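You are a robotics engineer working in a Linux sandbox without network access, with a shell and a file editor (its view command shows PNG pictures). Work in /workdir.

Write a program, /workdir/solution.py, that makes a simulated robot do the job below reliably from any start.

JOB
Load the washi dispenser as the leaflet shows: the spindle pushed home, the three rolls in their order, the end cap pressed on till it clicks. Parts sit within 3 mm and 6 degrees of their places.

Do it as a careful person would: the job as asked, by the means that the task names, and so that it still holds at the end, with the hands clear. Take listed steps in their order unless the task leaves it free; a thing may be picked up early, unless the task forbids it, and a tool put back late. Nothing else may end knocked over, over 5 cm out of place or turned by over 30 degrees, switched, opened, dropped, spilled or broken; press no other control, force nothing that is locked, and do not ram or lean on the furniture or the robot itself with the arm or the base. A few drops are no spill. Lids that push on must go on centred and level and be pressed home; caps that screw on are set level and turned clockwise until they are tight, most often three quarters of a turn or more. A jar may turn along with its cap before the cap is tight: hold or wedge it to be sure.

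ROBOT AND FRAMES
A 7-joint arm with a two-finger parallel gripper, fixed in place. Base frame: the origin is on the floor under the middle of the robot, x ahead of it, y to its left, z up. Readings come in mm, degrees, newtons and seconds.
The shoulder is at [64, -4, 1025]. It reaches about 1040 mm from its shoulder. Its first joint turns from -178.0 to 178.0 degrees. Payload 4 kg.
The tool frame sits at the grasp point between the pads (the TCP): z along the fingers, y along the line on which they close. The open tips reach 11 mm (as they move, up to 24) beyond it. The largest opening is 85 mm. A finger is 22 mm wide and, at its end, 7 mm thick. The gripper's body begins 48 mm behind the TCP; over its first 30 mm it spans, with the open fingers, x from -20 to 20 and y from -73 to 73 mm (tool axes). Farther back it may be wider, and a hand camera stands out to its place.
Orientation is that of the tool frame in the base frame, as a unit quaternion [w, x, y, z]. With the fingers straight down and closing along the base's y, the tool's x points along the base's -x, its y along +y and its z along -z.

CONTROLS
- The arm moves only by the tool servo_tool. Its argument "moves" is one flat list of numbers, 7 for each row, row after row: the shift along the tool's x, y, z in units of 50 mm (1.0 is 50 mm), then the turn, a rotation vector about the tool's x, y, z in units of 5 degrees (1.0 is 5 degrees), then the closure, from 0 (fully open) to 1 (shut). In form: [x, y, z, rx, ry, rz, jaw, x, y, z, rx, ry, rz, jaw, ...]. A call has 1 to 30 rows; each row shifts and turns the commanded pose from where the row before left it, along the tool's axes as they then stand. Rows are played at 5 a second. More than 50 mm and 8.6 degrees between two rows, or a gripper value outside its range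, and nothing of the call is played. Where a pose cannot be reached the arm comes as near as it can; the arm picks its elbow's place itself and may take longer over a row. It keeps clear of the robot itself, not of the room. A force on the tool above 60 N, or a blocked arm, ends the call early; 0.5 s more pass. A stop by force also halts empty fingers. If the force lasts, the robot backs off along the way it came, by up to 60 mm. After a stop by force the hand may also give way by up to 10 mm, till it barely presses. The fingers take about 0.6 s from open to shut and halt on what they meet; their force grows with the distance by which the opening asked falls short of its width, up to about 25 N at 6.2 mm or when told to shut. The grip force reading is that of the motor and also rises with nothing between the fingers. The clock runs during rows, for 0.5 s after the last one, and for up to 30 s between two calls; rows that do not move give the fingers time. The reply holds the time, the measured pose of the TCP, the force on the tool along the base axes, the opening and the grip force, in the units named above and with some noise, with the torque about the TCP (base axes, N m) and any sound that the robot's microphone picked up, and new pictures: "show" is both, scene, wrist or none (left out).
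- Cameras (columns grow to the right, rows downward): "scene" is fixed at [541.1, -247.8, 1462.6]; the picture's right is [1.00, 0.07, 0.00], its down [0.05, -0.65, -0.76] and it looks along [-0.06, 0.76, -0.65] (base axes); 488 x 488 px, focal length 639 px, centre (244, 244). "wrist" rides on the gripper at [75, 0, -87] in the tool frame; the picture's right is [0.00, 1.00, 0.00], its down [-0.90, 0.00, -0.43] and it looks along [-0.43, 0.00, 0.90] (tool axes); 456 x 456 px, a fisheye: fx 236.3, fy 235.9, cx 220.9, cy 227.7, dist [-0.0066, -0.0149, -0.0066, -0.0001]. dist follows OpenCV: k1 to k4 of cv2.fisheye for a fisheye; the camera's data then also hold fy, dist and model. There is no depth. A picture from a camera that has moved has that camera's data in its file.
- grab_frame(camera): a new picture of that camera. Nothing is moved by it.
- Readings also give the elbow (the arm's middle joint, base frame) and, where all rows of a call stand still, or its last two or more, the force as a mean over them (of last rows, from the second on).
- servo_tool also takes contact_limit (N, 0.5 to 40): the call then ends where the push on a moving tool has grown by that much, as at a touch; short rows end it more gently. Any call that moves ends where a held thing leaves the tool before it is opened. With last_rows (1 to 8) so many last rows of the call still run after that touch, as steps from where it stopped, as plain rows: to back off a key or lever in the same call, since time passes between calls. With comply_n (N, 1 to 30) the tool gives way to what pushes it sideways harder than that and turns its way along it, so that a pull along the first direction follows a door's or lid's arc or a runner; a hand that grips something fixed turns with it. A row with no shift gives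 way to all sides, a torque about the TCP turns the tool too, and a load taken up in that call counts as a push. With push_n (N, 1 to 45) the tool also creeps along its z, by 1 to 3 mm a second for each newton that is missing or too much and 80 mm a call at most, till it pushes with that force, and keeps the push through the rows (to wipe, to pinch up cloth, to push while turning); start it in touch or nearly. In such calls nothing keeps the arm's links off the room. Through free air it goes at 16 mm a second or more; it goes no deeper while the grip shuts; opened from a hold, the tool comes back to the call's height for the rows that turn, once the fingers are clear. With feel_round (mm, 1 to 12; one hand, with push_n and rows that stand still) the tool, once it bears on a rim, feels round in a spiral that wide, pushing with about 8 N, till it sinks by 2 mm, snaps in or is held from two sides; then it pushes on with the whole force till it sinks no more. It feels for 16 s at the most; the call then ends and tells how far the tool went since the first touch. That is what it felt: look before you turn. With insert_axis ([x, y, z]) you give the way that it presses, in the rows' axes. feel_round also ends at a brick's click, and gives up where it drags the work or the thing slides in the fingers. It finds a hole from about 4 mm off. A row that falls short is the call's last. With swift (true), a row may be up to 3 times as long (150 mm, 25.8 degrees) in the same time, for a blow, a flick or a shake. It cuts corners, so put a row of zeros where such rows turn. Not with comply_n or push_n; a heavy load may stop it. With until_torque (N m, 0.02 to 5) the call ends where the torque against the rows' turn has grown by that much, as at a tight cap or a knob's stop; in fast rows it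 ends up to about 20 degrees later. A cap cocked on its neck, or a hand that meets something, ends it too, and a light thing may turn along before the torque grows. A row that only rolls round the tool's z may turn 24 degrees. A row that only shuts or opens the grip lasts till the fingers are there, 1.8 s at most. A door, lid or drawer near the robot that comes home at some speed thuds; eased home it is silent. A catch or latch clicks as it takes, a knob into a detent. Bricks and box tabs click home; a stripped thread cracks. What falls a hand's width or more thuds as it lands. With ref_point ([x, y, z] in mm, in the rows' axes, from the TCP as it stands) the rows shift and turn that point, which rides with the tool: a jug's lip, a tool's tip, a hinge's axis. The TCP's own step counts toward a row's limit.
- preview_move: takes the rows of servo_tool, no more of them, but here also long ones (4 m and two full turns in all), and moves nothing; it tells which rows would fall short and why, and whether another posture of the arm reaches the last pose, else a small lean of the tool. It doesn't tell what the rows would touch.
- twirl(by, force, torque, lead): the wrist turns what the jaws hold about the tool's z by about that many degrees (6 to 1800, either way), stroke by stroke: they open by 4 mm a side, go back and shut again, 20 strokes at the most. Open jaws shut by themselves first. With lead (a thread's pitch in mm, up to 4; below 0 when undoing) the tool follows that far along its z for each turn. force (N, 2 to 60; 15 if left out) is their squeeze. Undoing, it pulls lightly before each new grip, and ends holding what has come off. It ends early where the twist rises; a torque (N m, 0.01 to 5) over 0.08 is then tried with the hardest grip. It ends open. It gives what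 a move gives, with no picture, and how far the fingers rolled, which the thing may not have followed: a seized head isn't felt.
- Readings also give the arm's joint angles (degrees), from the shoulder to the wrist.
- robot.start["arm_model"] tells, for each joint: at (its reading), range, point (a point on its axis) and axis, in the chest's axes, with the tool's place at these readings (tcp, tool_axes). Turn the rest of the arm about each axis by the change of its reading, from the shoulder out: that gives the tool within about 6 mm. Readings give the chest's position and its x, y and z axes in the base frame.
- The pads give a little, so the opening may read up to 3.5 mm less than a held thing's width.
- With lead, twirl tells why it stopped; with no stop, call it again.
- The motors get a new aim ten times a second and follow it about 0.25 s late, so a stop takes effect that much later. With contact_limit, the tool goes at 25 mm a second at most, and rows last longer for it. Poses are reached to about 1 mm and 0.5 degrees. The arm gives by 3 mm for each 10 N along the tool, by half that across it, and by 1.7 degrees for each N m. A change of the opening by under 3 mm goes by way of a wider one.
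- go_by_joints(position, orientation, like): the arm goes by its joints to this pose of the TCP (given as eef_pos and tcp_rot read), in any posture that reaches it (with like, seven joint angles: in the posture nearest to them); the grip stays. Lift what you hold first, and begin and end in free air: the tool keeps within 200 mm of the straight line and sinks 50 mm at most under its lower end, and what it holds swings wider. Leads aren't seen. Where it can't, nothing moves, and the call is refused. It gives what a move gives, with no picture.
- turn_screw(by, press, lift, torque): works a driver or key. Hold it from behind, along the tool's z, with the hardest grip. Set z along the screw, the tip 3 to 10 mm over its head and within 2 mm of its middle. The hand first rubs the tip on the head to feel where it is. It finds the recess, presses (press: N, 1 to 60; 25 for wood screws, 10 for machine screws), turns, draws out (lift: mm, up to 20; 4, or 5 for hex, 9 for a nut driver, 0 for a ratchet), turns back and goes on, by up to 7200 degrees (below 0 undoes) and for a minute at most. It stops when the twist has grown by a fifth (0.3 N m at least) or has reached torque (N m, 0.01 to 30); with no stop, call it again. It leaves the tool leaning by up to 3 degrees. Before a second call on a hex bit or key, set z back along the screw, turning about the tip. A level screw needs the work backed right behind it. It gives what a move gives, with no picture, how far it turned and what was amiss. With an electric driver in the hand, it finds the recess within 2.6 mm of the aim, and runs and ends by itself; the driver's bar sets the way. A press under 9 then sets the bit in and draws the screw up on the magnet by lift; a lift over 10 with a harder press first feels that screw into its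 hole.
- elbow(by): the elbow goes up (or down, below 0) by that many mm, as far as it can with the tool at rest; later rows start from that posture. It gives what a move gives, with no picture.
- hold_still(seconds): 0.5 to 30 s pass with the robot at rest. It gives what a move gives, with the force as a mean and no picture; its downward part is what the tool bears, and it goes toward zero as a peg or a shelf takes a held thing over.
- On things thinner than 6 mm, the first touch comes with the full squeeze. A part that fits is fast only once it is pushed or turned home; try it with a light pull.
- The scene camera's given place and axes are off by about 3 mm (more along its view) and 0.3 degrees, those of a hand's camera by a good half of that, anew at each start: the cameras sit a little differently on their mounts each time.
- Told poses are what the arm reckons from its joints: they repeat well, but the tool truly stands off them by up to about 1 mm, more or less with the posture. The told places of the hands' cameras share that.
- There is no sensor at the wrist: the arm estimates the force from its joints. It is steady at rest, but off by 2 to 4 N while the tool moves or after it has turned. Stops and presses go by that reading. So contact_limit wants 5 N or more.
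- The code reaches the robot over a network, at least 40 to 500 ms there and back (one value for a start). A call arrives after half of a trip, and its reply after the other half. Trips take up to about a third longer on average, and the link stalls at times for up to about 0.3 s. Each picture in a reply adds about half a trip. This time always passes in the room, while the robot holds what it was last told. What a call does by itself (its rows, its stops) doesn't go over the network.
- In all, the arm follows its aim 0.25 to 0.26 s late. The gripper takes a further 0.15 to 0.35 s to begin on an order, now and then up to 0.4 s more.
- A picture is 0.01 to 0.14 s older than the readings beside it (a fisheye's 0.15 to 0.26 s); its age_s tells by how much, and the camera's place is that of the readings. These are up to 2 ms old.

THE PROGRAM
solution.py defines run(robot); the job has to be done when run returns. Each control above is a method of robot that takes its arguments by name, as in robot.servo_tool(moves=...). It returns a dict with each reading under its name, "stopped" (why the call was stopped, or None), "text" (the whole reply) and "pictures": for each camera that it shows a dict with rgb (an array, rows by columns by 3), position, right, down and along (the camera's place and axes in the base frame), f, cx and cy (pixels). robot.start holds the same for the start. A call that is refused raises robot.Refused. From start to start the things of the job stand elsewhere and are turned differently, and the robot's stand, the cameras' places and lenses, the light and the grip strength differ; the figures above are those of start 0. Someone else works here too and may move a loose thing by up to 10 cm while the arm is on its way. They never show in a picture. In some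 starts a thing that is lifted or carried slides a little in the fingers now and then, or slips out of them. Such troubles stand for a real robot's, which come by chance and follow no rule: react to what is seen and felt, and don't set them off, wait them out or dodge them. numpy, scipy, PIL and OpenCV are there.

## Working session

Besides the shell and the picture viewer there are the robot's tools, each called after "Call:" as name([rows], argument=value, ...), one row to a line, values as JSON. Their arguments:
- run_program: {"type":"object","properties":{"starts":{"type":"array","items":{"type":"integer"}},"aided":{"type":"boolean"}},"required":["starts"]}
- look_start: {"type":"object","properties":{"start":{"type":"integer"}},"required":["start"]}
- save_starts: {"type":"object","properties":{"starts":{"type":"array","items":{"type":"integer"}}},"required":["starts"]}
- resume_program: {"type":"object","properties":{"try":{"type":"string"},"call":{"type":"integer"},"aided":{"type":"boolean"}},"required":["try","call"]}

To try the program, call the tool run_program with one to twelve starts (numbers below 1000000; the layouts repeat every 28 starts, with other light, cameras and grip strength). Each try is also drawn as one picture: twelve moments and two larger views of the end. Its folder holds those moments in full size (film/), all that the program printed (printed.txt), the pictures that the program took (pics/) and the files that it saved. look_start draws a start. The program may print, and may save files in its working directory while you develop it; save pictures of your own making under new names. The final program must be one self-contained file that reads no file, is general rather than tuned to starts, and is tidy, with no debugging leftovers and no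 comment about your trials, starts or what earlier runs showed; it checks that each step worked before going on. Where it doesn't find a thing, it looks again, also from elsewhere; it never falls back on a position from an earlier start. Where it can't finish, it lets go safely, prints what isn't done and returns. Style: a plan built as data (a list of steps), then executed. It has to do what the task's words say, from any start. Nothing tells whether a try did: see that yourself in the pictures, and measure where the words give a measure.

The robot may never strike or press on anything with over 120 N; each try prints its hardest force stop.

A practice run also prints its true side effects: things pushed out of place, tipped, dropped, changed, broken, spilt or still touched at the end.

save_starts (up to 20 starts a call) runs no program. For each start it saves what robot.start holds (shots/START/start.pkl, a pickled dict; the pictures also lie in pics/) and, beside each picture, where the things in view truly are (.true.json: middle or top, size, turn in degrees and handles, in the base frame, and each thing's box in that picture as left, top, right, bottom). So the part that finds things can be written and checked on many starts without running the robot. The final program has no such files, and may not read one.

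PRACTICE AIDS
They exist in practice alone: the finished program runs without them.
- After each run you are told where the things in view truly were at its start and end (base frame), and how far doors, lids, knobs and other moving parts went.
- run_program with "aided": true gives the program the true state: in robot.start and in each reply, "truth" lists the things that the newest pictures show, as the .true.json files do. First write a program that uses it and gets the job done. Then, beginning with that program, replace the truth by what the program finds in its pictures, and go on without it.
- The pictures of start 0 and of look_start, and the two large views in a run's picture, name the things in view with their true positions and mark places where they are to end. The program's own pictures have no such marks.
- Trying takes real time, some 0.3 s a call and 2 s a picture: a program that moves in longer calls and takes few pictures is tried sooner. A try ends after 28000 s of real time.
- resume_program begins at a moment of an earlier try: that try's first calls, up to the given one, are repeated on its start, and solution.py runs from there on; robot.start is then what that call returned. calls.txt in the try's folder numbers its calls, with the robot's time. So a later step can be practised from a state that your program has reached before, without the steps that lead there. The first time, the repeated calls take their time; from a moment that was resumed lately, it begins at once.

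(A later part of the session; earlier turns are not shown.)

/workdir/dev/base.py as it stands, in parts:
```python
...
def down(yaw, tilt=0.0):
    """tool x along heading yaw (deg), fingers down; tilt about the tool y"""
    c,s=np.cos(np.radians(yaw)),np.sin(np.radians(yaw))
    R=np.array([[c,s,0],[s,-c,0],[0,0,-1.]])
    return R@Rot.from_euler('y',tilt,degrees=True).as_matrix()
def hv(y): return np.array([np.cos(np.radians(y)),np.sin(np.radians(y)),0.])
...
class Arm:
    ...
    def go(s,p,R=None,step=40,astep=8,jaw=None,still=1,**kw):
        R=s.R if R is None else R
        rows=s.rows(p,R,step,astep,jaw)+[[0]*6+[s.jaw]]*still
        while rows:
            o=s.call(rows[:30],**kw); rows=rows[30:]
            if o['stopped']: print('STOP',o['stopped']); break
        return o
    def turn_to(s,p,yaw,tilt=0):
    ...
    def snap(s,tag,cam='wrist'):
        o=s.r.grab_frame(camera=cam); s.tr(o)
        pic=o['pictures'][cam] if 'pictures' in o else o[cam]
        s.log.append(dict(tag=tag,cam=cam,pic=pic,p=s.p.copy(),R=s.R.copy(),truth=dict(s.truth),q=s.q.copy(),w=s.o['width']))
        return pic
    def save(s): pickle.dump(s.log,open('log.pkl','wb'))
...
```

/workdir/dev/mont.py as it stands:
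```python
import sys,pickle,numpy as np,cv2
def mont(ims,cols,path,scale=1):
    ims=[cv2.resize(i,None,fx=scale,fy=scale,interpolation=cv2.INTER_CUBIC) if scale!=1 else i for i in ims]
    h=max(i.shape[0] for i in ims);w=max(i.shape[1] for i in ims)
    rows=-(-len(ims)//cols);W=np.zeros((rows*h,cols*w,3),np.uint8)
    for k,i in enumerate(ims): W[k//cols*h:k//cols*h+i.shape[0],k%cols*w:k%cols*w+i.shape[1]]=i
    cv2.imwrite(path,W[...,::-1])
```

View /workdir/v/a.png

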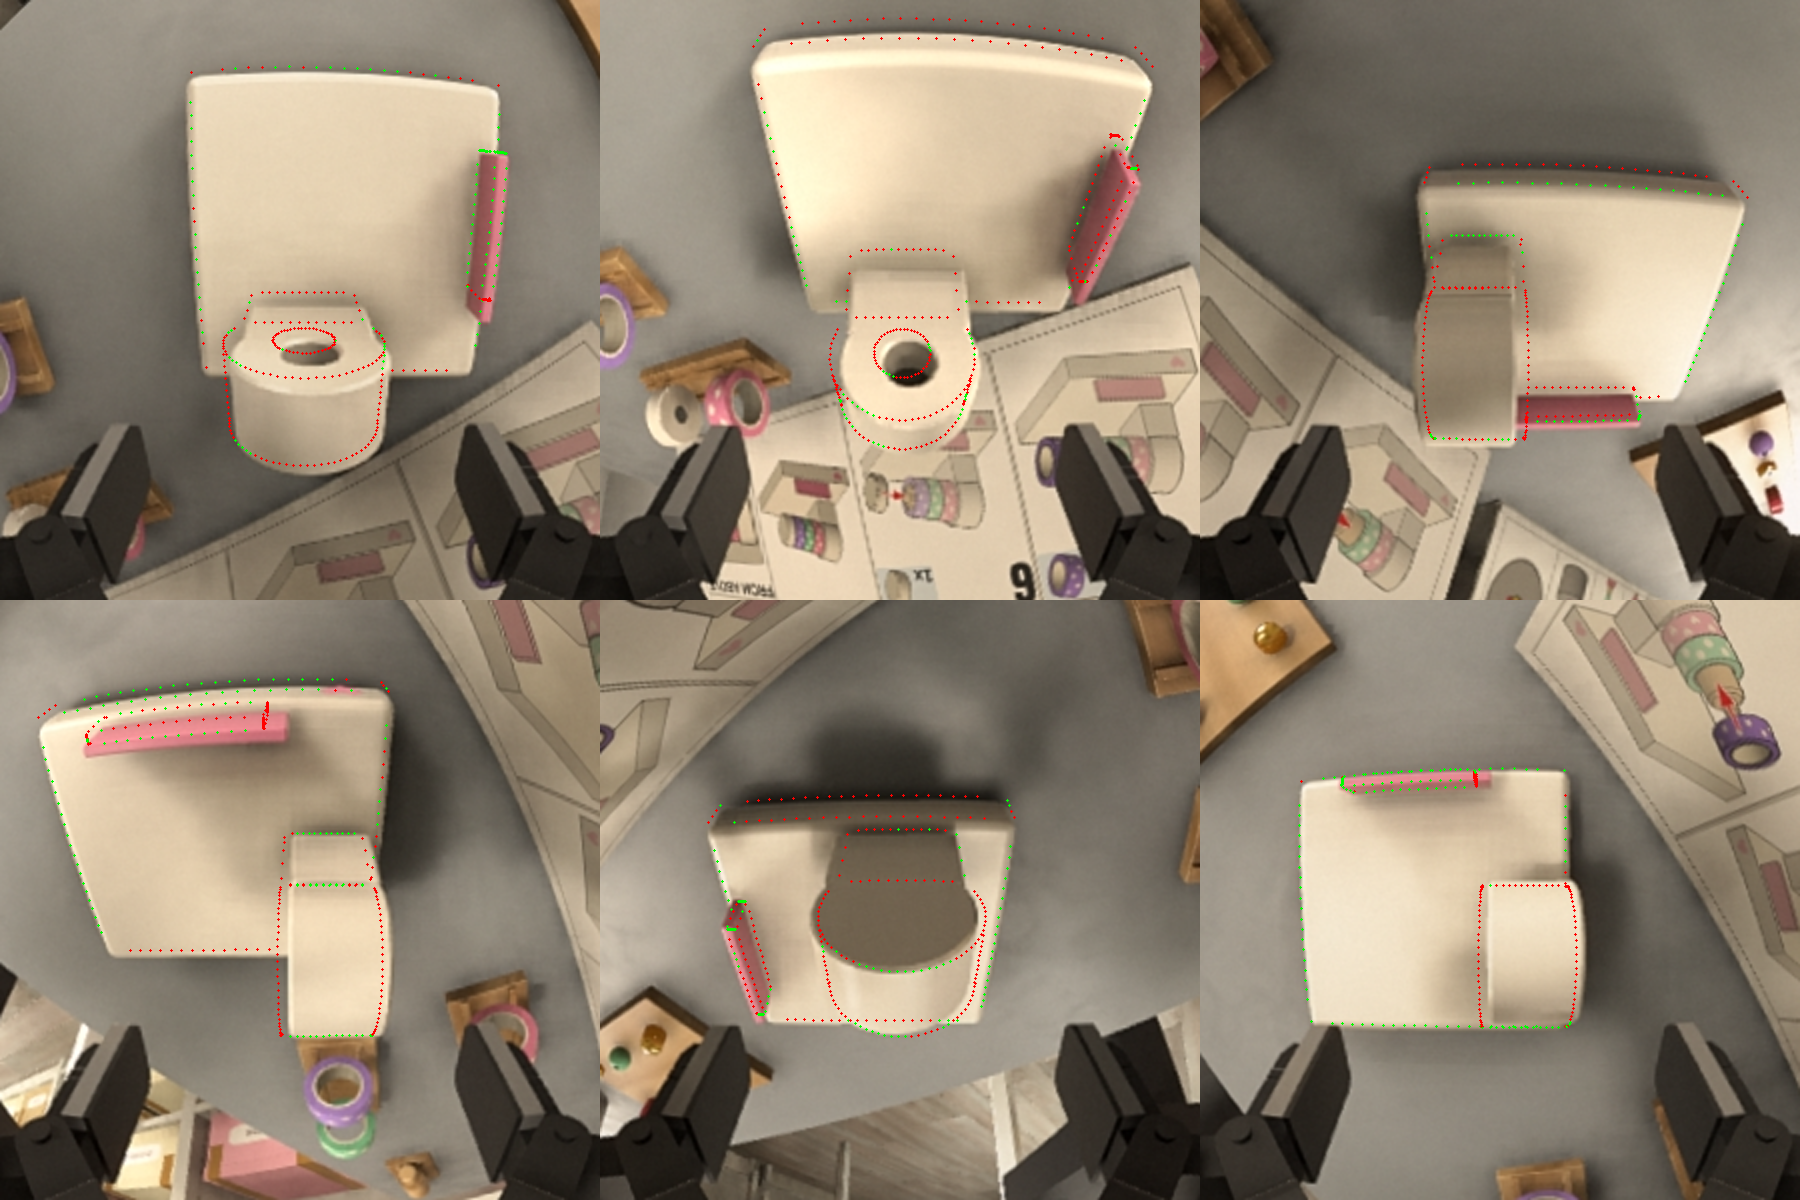

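```bash
cd /workdir; sed -i 's/DISP=dict(.*/DISP=dict(L=109,W=104,H=19,bx0=-26,bx1=29,by0=-49,by1=-45,bz=38,y=13,z=58,x0=-51,x1=-27,r=22,h=8.5,w=18)/' dev/dimfit.py; time python3 dev/dimfit.py fit
```

```text
7 [-0.1  -0.84 -2.16  0.31 -0.06 -0.14] 0.5299632754589434
5 [-0.02 -1.18 -2.17  0.42 -0.04 -0.05] 0.42337410980023954
4 [-0.05 -1.32 -2.64  0.46 -0.06 -0.03] 0.4016286387172877
3 [-0.02 -1.37 -3.13  0.47 -0.04 -0.06] 0.3613978601051145
2 [ 0.01 -1.36 -3.75  0.45 -0.03 -0.09] 0.3165728283545188
2 [ 0.01 -1.37 -4.27  0.45 -0.03 -0.1 ] 0.31160299242388045
1.5 [ 0.06 -1.32 -5.49  0.42 -0.02 -0.17] 0.28698107935869016
[ 436.23  496.03  741.12 -167.87] {'L': 111.42, 'W': 105.89, 'H': 19.46, 'bx0': -24.71, 'bx1': 32.23, 'by0': -50.18, 'by1': -46.39, 'bz': 35.61, 'y': 12.78, 'z': 58.55, 'x0': -51.34, 'x1': -25.93, 'r': 22.68, 'h': 8.21, 'w': 20.15}
[638.13 176.19 761.13 -55.93] {'a': -20.67, 'b': 49.62, 'c': 58.26, 'r': 12.56, 'rt': 8.32, 'rp': 5.19}
[617.36 372.7  768.55 -54.42] {'w': 13.9, 'r': 19.76, 'h': 5.31}
[535.66 305.16 767.83 -69.5 ] {'w': 15.65, 'r': 19.82, 'h': 13.04}
real	0m34.264s
user	0m38.766s
sys	0m0.199s
```

View /workdir/v/a.png

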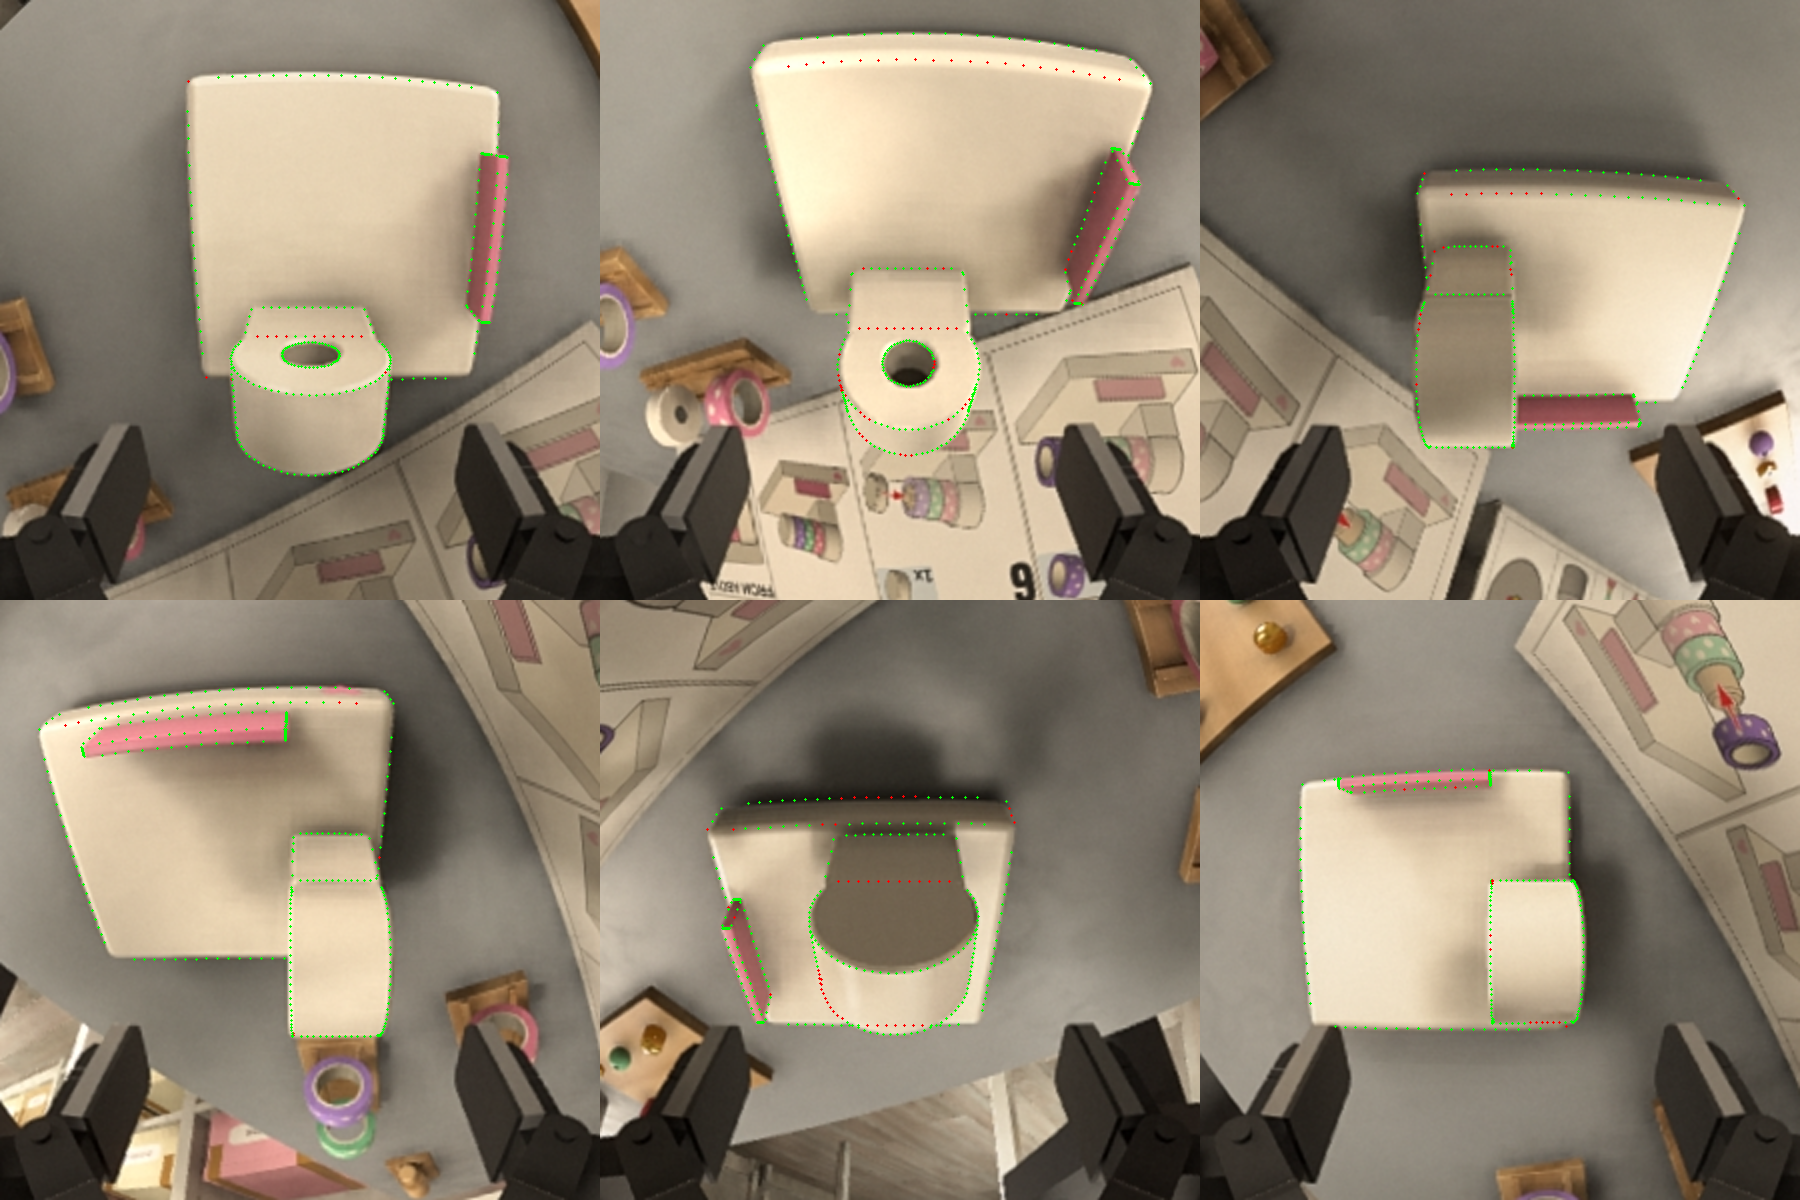

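View /workdir/v/b.png

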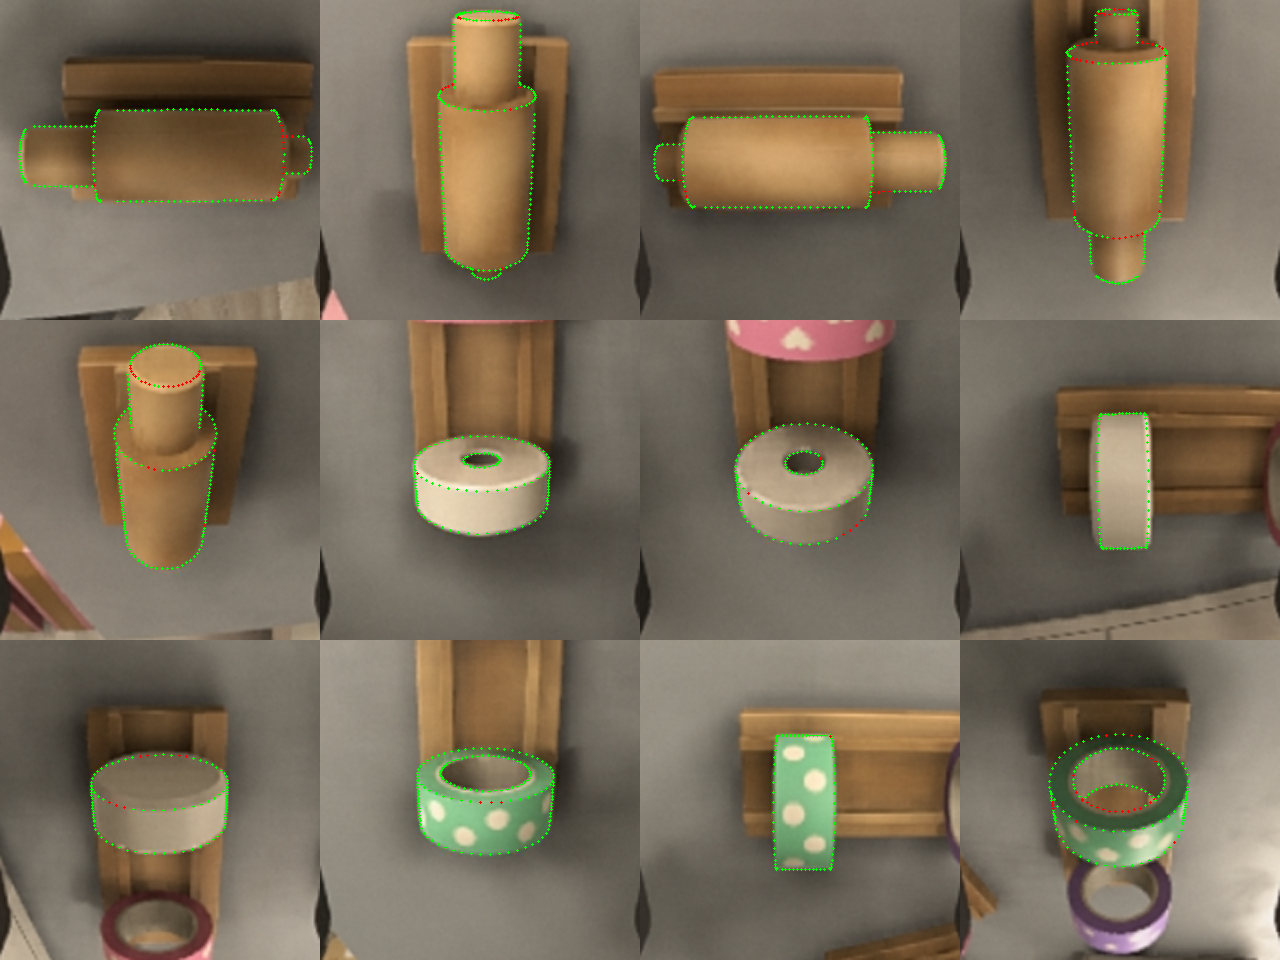

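```bash
cd /workdir; cat > dev/e3.py <<'EOF'
def jw(w): return 1-w/85
def run(robot):
    A=Arm(robot)
    T={k:dict(v) for k,v in A.truth.items()}
    d=T['washi dispenser']; u=hv(d['yaw']); v=hv(d['yaw']+90); H=np.array(d['centre'])-25*u+12.5*v; H[2]=798
    def rep(t):
        o=A.o; print(t,'rel',np.array([u,v,Z])@(A.p-H),'F',np.array([u,v,Z])@np.array(o['force']),'T',o['wrist_torque'],'w',o['width'],o['finger_force'],o['stopped'],{k:o[k] for k in o if 'sound' in k or 'heard' in k})
    for name,yo,off,dz,home,start in [('wooden spindle',-90,10,15,28,53),('pink washi roll',90,6,12,13.5,75),('green washi roll',-90,6,12,28.5,75),('purple washi roll',-90,6,12,43.5,75),('end cap',-90,6,12,61.5,75)]:
        t=T[name]; c=np.array(t['centre']); y=t['yaw']+yo; g=c+hv(y)*off+Z*dz
        A.turn_to(np.array([g[0],g[1],880]),y); A.go(g+Z*35,jaw=jw(58),still=3); A.snap('pre '+name)
        A.go(g,step=10,contact_limit=12); rep('down')
        A.go(A.p,jaw=1,still=3); rep('grip'); A.snap('grip '+name)
        A.go(A.p+Z*100); A.snap('lift '+name); rep('lift')
        p=H+u*start+Z*dz
        A.turn_to(np.array([p[0],p[1],880]),d['yaw']); A.go(p+Z*30,still=2); A.snap('above '+name);A.go(p,step=10,still=2); A.go(p,still=2); A.snap('front '+name); rep('front')
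        x=start
        while x>home-4:
            s=2 if (name[0] in 'we' or x>58 or x<home+3) else 6
            x-=s
            A.go(H+u*x+Z*dz,down(d['yaw']),step=2,still=2); rep('x %.1f'%x)
            if np.linalg.norm(A.o['force'])>25: break
        print(A.o['text'])
        A.snap('home '+name); print(A.truth[name],A.truth['washi dispenser'])
        A.go(A.p,jaw=jw(58),still=3); A.go(A.p+Z*50); A.snap('left '+name); print(A.truth[name],A.truth['washi dispenser'])
        A.go(A.p+Z*30)
    A.save()
EOF
cat dev/base.py dev/e3.py > solution.py
```

```text
(no output)
```

Call:
run_program(starts=[15], aided=true)

```text
start 15: the program ran to its end; ended at 298 s after 178 calls; force stops 0; side effects: none; picture: runs/005_start15/film.png
truly, at the start (base frame, mm): washi dispenser middle [435.0, 496.0, 780.0], turned -168.0 degrees; wooden spindle middle [647.0, 161.0, 760.0], turned 34.0 degrees; pink washi roll middle [586.0, 418.0, 767.0], turned -144.0 degrees; green washi roll middle [534.0, 305.0, 767.0], turned 21.0 degrees; purple washi roll middle [515.0, 357.0, 767.0], turned 21.0 degrees; end cap middle [616.0, 373.0, 767.0], turned 35.0 degrees; purple bead middle [292.0, 566.0, 757.0], turned -45.0 degrees; gold spacer middle [260.0, 599.0, 754.0], turned -45.0 degrees; knurled end knob middle [332.0, 606.0, 758.0], turned -135.0 degrees; bead board middle [279.0, 619.0, 748.0], turned -45.0 degrees; heart bead middle [227.0, 631.0, 760.0], turned -45.0 degrees; roll rest middle [526.0, 331.0, 745.0], turned -69.0 degrees; green bead middle [299.0, 639.0, 757.0], turned -45.0 degrees; gold spacer middle [267.0, 671.0, 754.0], turned -45.0 degrees; roll rest middle [601.0, 395.0, 745.0], turned -54.0 degrees; leaflet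 middle [650.0, 529.0, 883.0], turned -42.0 degrees
truly, at the end (base frame, mm): washi dispenser middle [455.0, 501.0, 780.0], turned -164.0 degrees; wooden spindle middle [464.0, 490.0, 797.0], turned -70.0 degrees; pink washi roll middle [474.0, 493.0, 796.0], turned -41.0 degrees; green washi roll middle [459.0, 489.0, 796.0], turned -41.0 degrees; purple washi roll middle [413.0, 476.0, 767.0], turned 14.0 degrees; end cap middle [416.0, 477.0, 790.0], turned -171.0 degrees; purple bead middle [292.0, 566.0, 757.0], turned -45.0 degrees; knurled end knob middle [332.0, 606.0, 758.0], turned -135.0 degrees; gold spacer middle [260.0, 599.0, 754.0], turned -45.0 degrees; green bead middle [299.0, 639.0, 757.0], turned -45.0 degrees; bead board middle [279.0, 619.0, 748.0], turned -45.0 degrees; roll rest middle [525.0, 331.0, 745.0], turned -70.0 degrees; leaflet middle [650.0, 529.0, 883.0], turned -42.0 degrees; roll rest middle [600.0, 395.0, 745.0], turned -54.0 degrees; heart bead middle [227.0, 631.0, 760.0], turned -45.0 degrees; gold spacer middle [267.0, 671.0, 754.0], turned -45.0 degrees
0, 38.0, 15.0], 'yaw': 13.0, 'tilt': 180, 'foot_top_z': [760.0, 775.0]} {'name': 'washi dispenser', 'centre': [455.0, 501.0, 780.0], 'size': [110.0, 105.0, 80.0], 'yaw': -164.0, 'tilt': 0, 'foot_top_z': [740.0, 820.0]}
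down rel [-128.97  150.99  -19.3 ] F [-0.5  -0.41 -0.4 ] T [0.0, 0.01, 0.08] w 58.1 0.0 None {}
grip rel [-128.82  150.75  -18.6 ] F [-0.01  0.41 -0.2 ] T [0.11, 0.0, 0.03] w 38.1 24.8 None {}
lift rel [-128.99  150.89   80.9 ] F [-0.36  1.2   0.2 ] T [0.18, 0.01, -0.03] w 38.1 24.6 None {}
front rel [74.34 -0.19 12.  ] F [ 0.09 -0.53 -2.5 ] T [-0.5, -0.2, -0.05] w 38.1 24.6 None {}
x 73.0 rel [73.46  0.51 12.  ] F [-0.34 -0.13 -3.1 ] T [-0.24, -0.04, -0.03] w 38.1 24.3 None {}
x 71.0 rel [70.98 -0.6  12.3 ] F [ 0.78 -0.17 -3.7 ] T [-0.35, -0.15, -0.01] w 38.1 25.0 None {}
x 69.0 rel [68.48  0.14 12.2 ] F [ 2.66 -0.46 -4.9 ] T [-0.35, -0.52, -0.09] w 38.1 24.6 None {}
x 67.0 rel [67.18 -0.2  12.1 ] F [ 0.5  -0.52 -3.4 ] T [-0.4, -0.15, 0.03] w 38.1 24.9 None {}
x 65.0 rel [65.15  0.84 11.3 ] F [ 1.01 -0.52 -4.1 ] T [-0.31, -0.17, -0.04] w 38.1 23.9 None {}
x 63.0 rel [62.92 -0.52 12.3 ] F [ 0.95  1.13 -2.8 ] T [-0.17, -0.26, -0.04] w 38.1 24.8 None {}
x 61.0 rel [60.26 -0.06 12.  ] F [ 0.49 -0.1  -2.7 ] T [-0.34, -0.21, -0.17] w 38.1 24.7 None {}
x 59.0 rel [59.59  0.18 12.3 ] F [ 0.52  1.01 -3.2 ] T [-0.14, -0.23, -0.12] w 38.1 25.1 None {}
x 57.0 rel [57.22  0.08 11.4 ] F [ 1.76  1.57 -4.3 ] T [-0.07, -0.4, -0.03] w 38.1 24.5 None {}
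time_s: 292.6
eef_pos: [406.1, 477.0, 809.4]
tcp_rot: [0.0, -0.104, 0.995, 0.004]
force: [-1.4, -1.9, -4.3]
mean force: [-0.97, -1.77, -4.29]
wrist_torque: [-0.07, -0.4, -0.03]
width: 38.1
finger_force: 24.5
joint angles: [43.5, 52.6, -20.6, 72.3, 19.0, 57.9, 125.3]
elbow: [304.8, 225.1, 1281.8]
joints allow a turn about the tool's z of: [350.0, -70.0]
chest position: [-0.1, -0.1, 1024.7]
chest axes: [[1.0, 0.0, 0.0], [0.0, 1.0, 0.0], [0.0, 0.0, 1.0]]
{'name': 'end cap', 'centre': [410.0, 478.0, 798.0], 'size': [38.0, 38.0, 15.0], 'yaw': -81.0, 'tilt': 90, 'foot_top_z': [778.0, 817.0]} {'name': 'washi dispenser', 'centre': [455.0, 501.0, 780.0], 'size': [110.0, 105.0, 80.0], 'yaw': -164.0, 'tilt': 0, 'foot_top_z': [740.0, 820.0]}
{'name': 'end cap', 'centre': [416.0, 477.0, 790.0], 'size': [38.0, 38.0, 15.0], 'yaw': -171.0, 'tilt': 70, 'foot_top_z': [769.0, 810.0]} {'name': 'washi dispenser', 'centre': [455.0, 501.0, 780.0], 'size': [110.0, 105.0, 80.0], 'yaw': -164.0, 'tilt': 0, 'foot_top_z': [740.0, 820.0]}
```

```bash
cd /workdir; grep -E "^(x |front|down|grip|lift|\{)" runs/005_start15/printed.txt | cut -c1-250 | sed "s/None {}//; s/'size[^]]*\]//g" | head -75; python3 -c "
import sys;sys.path.insert(0,'dev')
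from mont import *
L=pickle.load(open('runs/005_start15/log.pkl','rb'))
print([l['tag'] for l in L[:7]])
mont([L[i]['pic']['rgb'][130:370,100:340] for i in [1,2,4,5,6,8,11,12,13]],3,'v/a.png',2)
"
```

```text
down rel [-116.82  368.31  -23.1 ] F [-0.63 -1.5   1.5 ] T [-0.26, 0.2, 0.06] w 58.1 0.2 
grip rel [-117.14  368.27  -22.4 ] F [ 0.6  -0.54  1.7 ] T [-0.15, 0.01, 0.08] w 23.5 24.8 
lift rel [-116.03  369.16   77.9 ] F [-0.4  -0.43 -0.1 ] T [-0.13, 0.1, 0.1] w 23.5 25.3 
front rel [52.79  0.4  15.6 ] F [ 0.2  -1.47 -3.8 ] T [-0.57, -0.19, 0.03] w 23.5 24.8 
x 51.0 rel [51.32  0.21 14.1 ] F [ 1.22 -0.98 -2.4 ] T [-0.47, -0.23, 0.05] w 23.5 24.4 
x 49.0 rel [48.   -0.01 15.5 ] F [ 1.54 -0.94 -3.7 ] T [-0.48, -0.39, 0.09] w 23.5 24.1 
x 47.0 rel [47.71 -0.87 14.9 ] F [ 1.56 -0.84 -3.2 ] T [-0.46, -0.28, 0.02] w 23.5 24.4 
x 45.0 rel [44.14  0.1  15.3 ] F [ 2.39 -2.25 -3.  ] T [-0.58, -0.43, 0.06] w 23.5 25.1 
x 43.0 rel [43.1   0.52 14.8 ] F [ 2.24 -1.5  -3.  ] T [-0.53, -0.4, 0.06] w 23.5 25.2 
x 41.0 rel [41.5  -0.26 14.8 ] F [ 2.41 -0.21 -4.  ] T [-0.47, -0.39, 0.06] w 23.5 24.6 
x 39.0 rel [38.67  0.34 15.1 ] F [ 2.65 -0.05 -4.3 ] T [-0.49, -0.2, -0.02] w 23.5 24.7 
x 37.0 rel [37.29  0.12 15.  ] F [ 1.16  0.16 -2.8 ] T [-0.5, -0.11, -0.06] w 23.5 25.1 
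x 35.0 rel [34.7  -0.04 14.7 ] F [ 3.37  2.86 -3.1 ] T [-0.36, -0.43, -0.09] w 23.5 24.7 
x 33.0 rel [34.19 -0.04 15.  ] F [ 3.28  1.96 -4.1 ] T [-0.46, -0.41, -0.07] w 23.5 24.5 
x 31.0 rel [29.69  0.41 14.9 ] F [ 2.78  2.48 -3.2 ] T [-0.51, -0.3, -0.11] w 23.5 25.3 
x 29.0 rel [29.47  0.35 14.9 ] F [ 2.67  1.99 -3.3 ] T [-0.57, -0.34, -0.09] w 23.5 24.6 
x 27.0 rel [27.03 -0.05 14.7 ] F [ 3.63  3.62 -3.2 ] T [-0.53, -0.34, -0.11] w 23.5 24.1 
x 25.0 rel [26.33 -0.   14.7 ] F [ 5.28  3.68 -3.4 ] T [-0.51, -0.33, -0.03] w 23.5 24.7 
x 23.0 rel [25.03 -0.34 14.8 ] F [ 8.53  4.53 -2.2 ] T [-0.49, -0.31, -0.08] w 23.5 24.2 
{'name': 'wooden spindle', 'centre': [446.0, 486.0, 798.0], , 'yaw': -82.0, 'tilt': 90, 'foot_top_z': [784.0, 812.0]} {'name': 'washi dispenser', 'centre': [437.0, 496.0, 780.0], , 'yaw': -167.0, 
{'name': 'wooden spindle', 'centre': [446.0, 486.0, 797.0], , 'yaw': -69.0, 'tilt': 91, 'foot_top_z': [783.0, 812.0]} {'name': 'washi dispenser', 'centre': [437.0, 496.0, 780.0], , 'yaw': -167.0, 
down rel [-109.24  100.48  -19.1 ] F [-0.62  0.95  1.  ] T [0.06, 0.21, 0.04] w 58.3 0.1 
grip rel [-109.22  100.58  -19.1 ] F [-1.16  1.27  0.5 ] T [0.09, 0.23, 0.09] w 37.6 24.6 
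lift rel [-109.24  100.48   81.2 ] F [ 0.36  0.23 -0.7 ] T [0.06, 0.02, 0.0] w 37.6 24.5 
front rel [75.01  0.08 12.1 ] F [ 1.04  0.09 -3.  ] T [-0.26, -0.22, -0.03] w 37.6 25.2 
x 73.0 rel [73.24 -0.06 11.7 ] F [ 1.83  0.43 -2.8 ] T [-0.15, -0.29, 0.05] w 37.6 24.7 
x 71.0 rel [70.83  0.15 11.9 ] F [ 1.28  0.75 -3.2 ] T [-0.09, -0.16, 0.04] w 37.6 25.0 
x 69.0 rel [68.43 -0.57 11.9 ] F [ 1.77  0.65 -3.4 ] T [-0.21, -0.25, 0.05] w 37.6 24.7 
x 67.0 rel [67.93 -0.05 11.9 ] F [ 1.19  1.28 -3.3 ] T [-0.1, -0.16, 0.02] w 37.6 25.1 
x 65.0 rel [64.87 -0.02 12.1 ] F [ 1.73  1.88 -4.3 ] T [0.08, -0.18, 0.13] w 37.6 25.3 
x 63.0 rel [62.09  0.37 12.1 ] F [ 1.27  2.59 -3.5 ] T [0.28, -0.21, -0.06] w 37.6 24.5 
x 61.0 rel [61.27 -0.58 12.  ] F [ 1.46  2.55 -3.8 ] T [0.28, -0.15, 0.12] w 37.6 25.1 
x 59.0 rel [58.88  1.15 11.7 ] F [ 2.09  0.68 -3.  ] T [-0.17, -0.33, -0.01] w 37.6 24.6 
x 57.0 rel [57.58 -0.61 12.  ] F [ 3.14  0.35 -3.2 ] T [-0.25, -0.46, -0.09] w 37.6 24.9 
x 51.0 rel [50.88  0.09 12.1 ] F [ 1.92  1.33 -4.9 ] T [-0.11, -0.16, 0.02] w 37.6 24.5 
x 45.0 rel [44.65  0.09 11.6 ] F [ 1.52  0.9  -3.9 ] T [-0.24, -0.21, 0.03] w 37.6 25.5 
x 39.0 rel [39.65  0.13 11.9 ] F [ 1.66  1.08 -2.9 ] T [0.01, -0.21, -0.06] w 37.6 24.2 
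x 33.0 rel [32.66 -0.02 11.9 ] F [ 1.74  0.96 -3.2 ] T [-0.09, -0.31, 0.1] w 37.6 24.8 
x 27.0 rel [27.39  0.18 12.6 ] F [ 1.98  1.62 -3.7 ] T [0.11, -0.16, 0.06] w 37.6 25.2 
x 21.0 rel [20.08  0.41 12.  ] F [ 2.    0.29 -4.  ] T [-0.29, -0.38, 0.01] w 37.6 24.5 
x 15.0 rel [15.4   0.07 11.8 ] F [ 2.42  0.81 -3.3 ] T [-0.11, -0.34, 0.09] w 37.6 24.7 
x 13.0 rel [12.73 -0.49 11.8 ] F [ 3.18  0.55 -3.9 ] T [-0.22, -0.37, 0.06] w 37.6 24.8 
x 11.0 rel [11.93  0.09 12.1 ] F [ 4.48  0.38 -4.  ] T [-0.15, -0.27, 0.15] w 37.6 24.7 
x 9.0 rel [11.7  -0.06 12.1 ] F [ 8.22  2.14 -3.3 ] T [-0.18, -0.13, 0.2] w 37.6 24.5 
{'name': 'pink washi roll', 'centre': [456.0, 488.0, 798.0], , 'yaw': 103.0, 'tilt': 90, 'foot_top_z': [777.0, 818.0]} {'name': 'washi dispenser', 'centre': [436.0, 496.0, 780.0], , 'yaw': -168.0,
{'name': 'pink washi roll', 'centre': [456.0, 488.0, 797.0], , 'yaw': 100.0, 'tilt': 90, 'foot_top_z': [776.0, 818.0]} {'name': 'washi dispenser', 'centre': [436.0, 496.0, 780.0], , 'yaw': -168.0,
down rel [-33.36 201.1  -19.4 ] F [-0.79  1.09  0.8 ] T [0.14, 0.16, -0.07] w 58.3 0.0 
grip rel [-33.58 201.05 -19.  ] F [-0.16  1.67  0.1 ] T [0.33, 0.09, -0.06] w 37.6 24.4 
lift rel [-33.62 201.36  81.2 ] F [-0.46  1.22 -1.4 ] T [0.12, 0.04, -0.02] w 37.6 24.7 
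front rel [75.34  0.21 12.1 ] F [-0.07  0.63 -4.5 ] T [-0.16, -0.03, -0.14] w 37.6 25.0 
x 73.0 rel [72.86 -0.39 12.2 ] F [ 1.33  0.95 -3.5 ] T [-0.09, -0.23, -0.11] w 37.6 25.1 
x 71.0 rel [70.36 -0.16 12.2 ] F [-0.05  0.73 -3.6 ] T [-0.2, 0.01, -0.03] w 37.6 24.4 
x 69.0 rel [69.56  0.42 11.9 ] F [ 1.38  0.73 -3.4 ] T [-0.25, -0.18, -0.1] w 37.6 25.2 
x 67.0 rel [66.94 -0.35 11.4 ] F [ 1.67  0.16 -4.8 ] T [-0.33, -0.35, -0.17] w 37.6 24.1 
x 65.0 rel [64.66  0.44 12.7 ] F [ 0.48  0.82 -3.1 ] T [-0.21, -0.24, -0.03] w 37.6 24.9 
x 63.0 rel [63.2  -0.17 11.8 ] F [ 0.86  1.15 -3.6 ] T [-0.11, -0.29, -0.08] w 37.6 24.3 
x 61.0 rel [60.36  0.43 11.8 ] F [-0.16  1.16 -3.8 ] T [-0.11, -0.09, -0.01] w 37.6 24.7 
x 59.0 rel [59.76 -0.46 11.6 ] F [-0.3   1.49 -3.2 ] T [-0.11, -0.11, -0.01] w 37.6 24.6 
x 57.0 rel [57.18  0.39 12.1 ] F [ 1.35  1.55 -4.4 ] T [-0.14, -0.13, 0.04] w 37.6 24.9 
x 51.0 rel [50.41 -0.21 12.2 ] F [ 0.07  1.31 -3.4 ] T [-0.2, -0.01, -0.16] w 37.6 24.8 
x 45.0 rel [45.18  0.18 11.6 ] F [-0.09  0.53 -3.4 ] T [-0.3, -0.27, -0.07] w 37.6 25.0 
x 39.0 rel [39.23  0.12 12.9 ] F [ 0.13  1.1  -4.9 ] T [-0.19, 0.04, -0.18] w 37.6 24.6 
x 33.0 rel [32.54 -0.1  11.9 ] F [ 0.36  0.74 -3.8 ] T [-0.35, -0.09, -0.14] w 37.6 24.6 
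x 27.0 rel [26.99 -0.25 11.9 ] F [ 1.3   0.85 -3.4 ] T [-0.15, -0.34, -0.1] w 37.6 24.7 
x 25.0 rel [26.52 -0.55 11.8 ] F [ 3.72  1.15 -2.5 ] T [-0.12, -0.37, -0.01] w 37.6 24.2 
x 23.0 rel [26.42 -0.53 11.3 ] F [ 9.59  1.34 -2.9 ] T [-0.18, -0.2, -0.02] w 37.6 24.7 
{'name': 'green washi roll', 'centre': [441.0, 485.0, 798.0], , 'yaw': -79.0, 'tilt': 90, 'foot_top_z': [778.0, 817.0]} {'name': 'washi dispenser', 'centre': [436.0, 496.0, 780.0], , 'yaw': -168.0
{'name': 'green washi roll', 'centre': [441.0, 485.0, 796.0], , 'yaw': -72.0, 'tilt': 90, 'foot_top_z': [776.0, 816.0]} {'name': 'washi dispenser', 'centre': [436.0, 496.0, 780.0], , 'yaw': -168.0
down rel [-25.14 145.99 -19.2 ] F [ 0.39 -0.08  1.9 ] T [-0.07, -0.02, 0.09] w 58.3 0.1 
grip rel [-25.16 145.89 -18.9 ] F [-0.17  0.14  0.8 ] T [-0.04, 0.09, 0.12] w 37.6 25.2 
lift rel [-24.97 145.85  81.3 ] F [0.15 0.68 1.1 ] T [-0.09, 0.07, -0.16] w 37.6 24.8 
front rel [74.9  -0.41 12.5 ] F [ 1.67  1.59 -2.6 ] T [-0.01, -0.03, -0.06] w 37.2 24.8 
x 73.0 rel [72.54 -0.01 11.3 ] F [ 2.1  -0.24 -3.  ] T [-0.44, -0.25, -0.11] w 37.2 24.9 
x 71.0 rel [71.38 -0.17 12.3 ] F [ 0.7  -0.56 -3.2 ] T [-0.44, -0.17, -0.01] w 37.2 25.4 
x 69.0 rel [68.75 -0.02 12.5 ] F [ 1.38  0.22 -3.1 ] T [-0.43, -0.18, -0.15] w 37.2 24.8 
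['pre wooden spindle', 'grip wooden spindle', 'lift wooden spindle', 'above wooden spindle', 'front wooden spindle', 'home wooden spindle', 'left wooden spindle']
```

View /workdir/v/a.png

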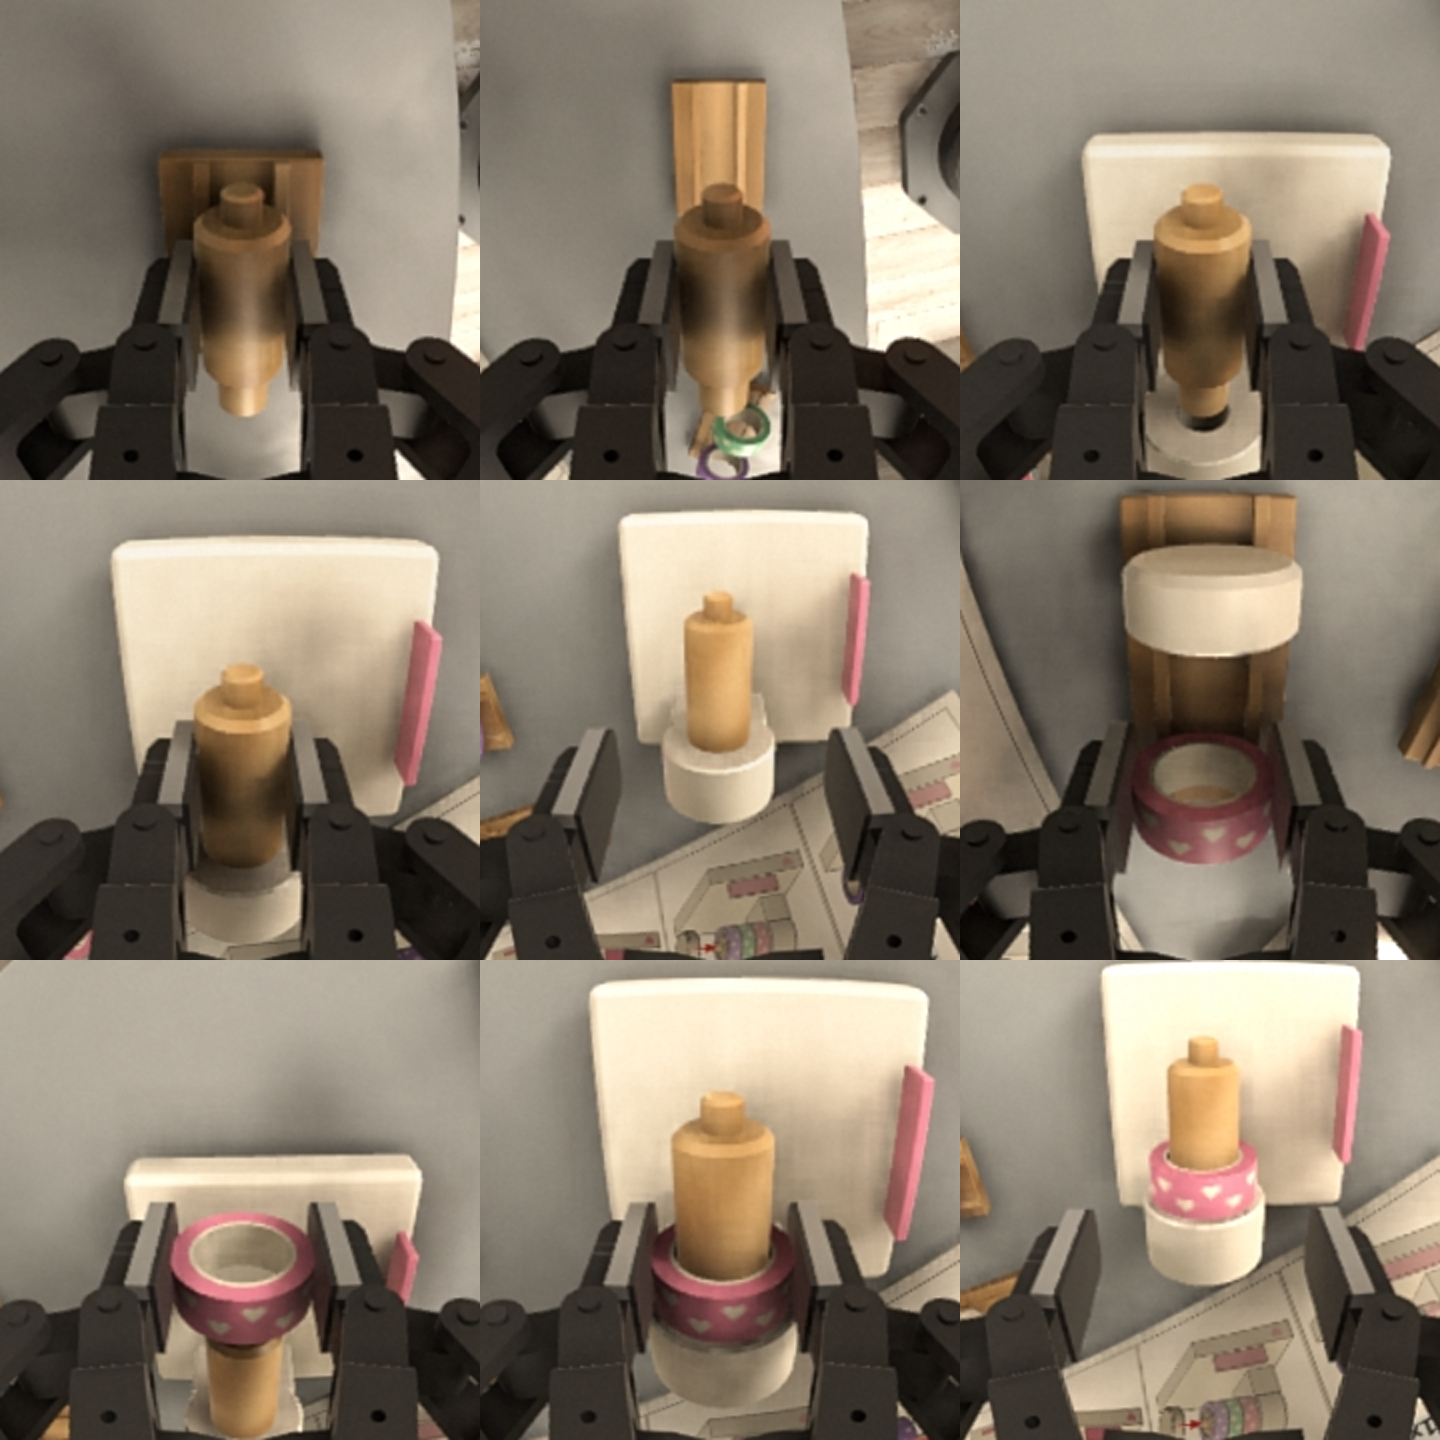

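```bash
cd /workdir; grep -E "^(x |front|down|grip|lift|\{)" runs/005_start15/printed.txt | cut -c1-150 | sed "s/None {}//; s/'size[^]]*\]//g" | sed -n 76,90p; grep -i -E "sound|click|heard" runs/005_start15/printed.txt | head; python3 -c "
import sys;sys.path.insert(0,'dev')
from mont import *
L=pickle.load(open('runs/005_start15/log.pkl','rb'))
for i in range(21,28): print(L[i]['tag'],L[i]['p'],L[i]['truth']['purple washi roll'])
mont([L[i]['pic']['rgb'][130:370,100:340] for i in [18,22,23,24,25,26]],3,'v/a.png',2)
"
```

```text
x 67.0 rel [67.49 -0.17 11.2 ] F [ 1.95 -0.93 -3.5 ] T [-0.42, -0.29, -0.04] w 37.2 24.8 
x 65.0 rel [65.03  0.26 12.5 ] F [ 1.84  0.02 -1.4 ] T [-0.21, -0.24, -0.07] w 37.2 24.4 
x 63.0 rel [62.81  0.42 11.7 ] F [ 2.23  0.86 -3.  ] T [-0.09, -0.28, -0.09] w 37.2 24.7 
x 61.0 rel [61.42  0.1  11.7 ] F [ 2.27  1.05 -2.7 ] T [-0.13, -0.2, -0.03] w 37.2 24.9 
x 59.0 rel [58.35 -0.37 12.5 ] F [ 2.22  0.35 -3.3 ] T [-0.31, -0.29, -0.04] w 37.2 25.3 
x 57.0 rel [57.78  0.78 11.8 ] F [ 3.97  0.89 -2.7 ] T [-0.18, -0.25, -0.04] w 37.2 25.0 
x 51.0 rel [55.21 -0.72 11.7 ] F [11.67  2.02 -2.  ] T [-0.29, -0.45, 0.06] w 37.2 24.6 
x 45.0 rel [43.96 -0.27 12.  ] F [ 8.46  0.35 -2.5 ] T [-0.3, 0.02, 0.02] w 37.2 25.6 
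x 43.0 rel [43.98 -0.18 12.1 ] F [ 8.79 -0.03 -2.3 ] T [-0.38, 0.05, -0.01] w 37.2 24.3 
x 41.0 rel [40.92 -0.14 11.7 ] F [10.46  0.64 -2.4 ] T [-0.38, -0.3, -0.01] w 37.2 25.4 
x 39.0 rel [37.63  0.76 11.9 ] F [ 6.15 -0.39 -3.6 ] T [-0.44, -0.04, -0.05] w 37.2 25.0 
{'name': 'purple washi roll', 'centre': [429.0, 481.0, 801.0], , 'yaw': -81.0, 'tilt': 90, 'foot_top_z': [779.0, 823.0]} {'n
{'name': 'purple washi roll', 'centre': [414.0, 477.0, 767.0], , 'yaw': 13.0, 'tilt': 180, 'foot_top_z': [760.0, 775.0]} {'n
down rel [-128.97  150.99  -19.3 ] F [-0.5  -0.41 -0.4 ] T [0.0, 0.01, 0.08] w 58.1 0.0 
grip rel [-128.82  150.75  -18.6 ] F [-0.01  0.41 -0.2 ] T [0.11, 0.0, 0.03] w 38.1 24.8 
pre purple washi roll [517.4 351.5 814.1] {'name': 'purple washi roll', 'centre': [514.0, 356.0, 767.0], 'size': [38.0, 38.0, 15.0], 'yaw': 20.0, 'tilt': 90, 'foot_top_z': [747.0, 787.0]}
grip purple washi roll [517.  351.5 779.1] {'name': 'purple washi roll', 'centre': [515.0, 357.0, 768.0], 'size': [38.0, 38.0, 15.0], 'yaw': 21.0, 'tilt': 90, 'foot_top_z': [747.0, 789.0]}
lift purple washi roll [516.8 351.5 879.3] {'name': 'purple washi roll', 'centre': [514.0, 357.0, 867.0], 'size': [38.0, 38.0, 15.0], 'yaw': 21.0, 'tilt': 90, 'foot_top_z': [846.0, 889.0]}
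above purple washi roll [388.5 473.3 839.5] {'name': 'purple washi roll', 'centre': [392.0, 474.0, 830.0], 'size': [38.0, 38.0, 15.0], 'yaw': -80.0, 'tilt': 90, 'foot_top_z': [808.0, 852.0]}
front purple washi roll [388.7 473.8 810.5] {'name': 'purple washi roll', 'centre': [392.0, 475.0, 801.0], 'size': [38.0, 38.0, 15.0], 'yaw': -80.0, 'tilt': 90, 'foot_top_z': [779.0, 823.0]}
home purple washi roll [425.4 480.4 809.9] {'name': 'purple washi roll', 'centre': [429.0, 481.0, 801.0], 'size': [38.0, 38.0, 15.0], 'yaw': -81.0, 'tilt': 90, 'foot_top_z': [779.0, 823.0]}
left purple washi roll [428.4 481.7 861.6] {'name': 'purple washi roll', 'centre': [414.0, 477.0, 767.0], 'size': [38.0, 38.0, 15.0], 'yaw': 13.0, 'tilt': 180, 'foot_top_z': [760.0, 775.0]}
```

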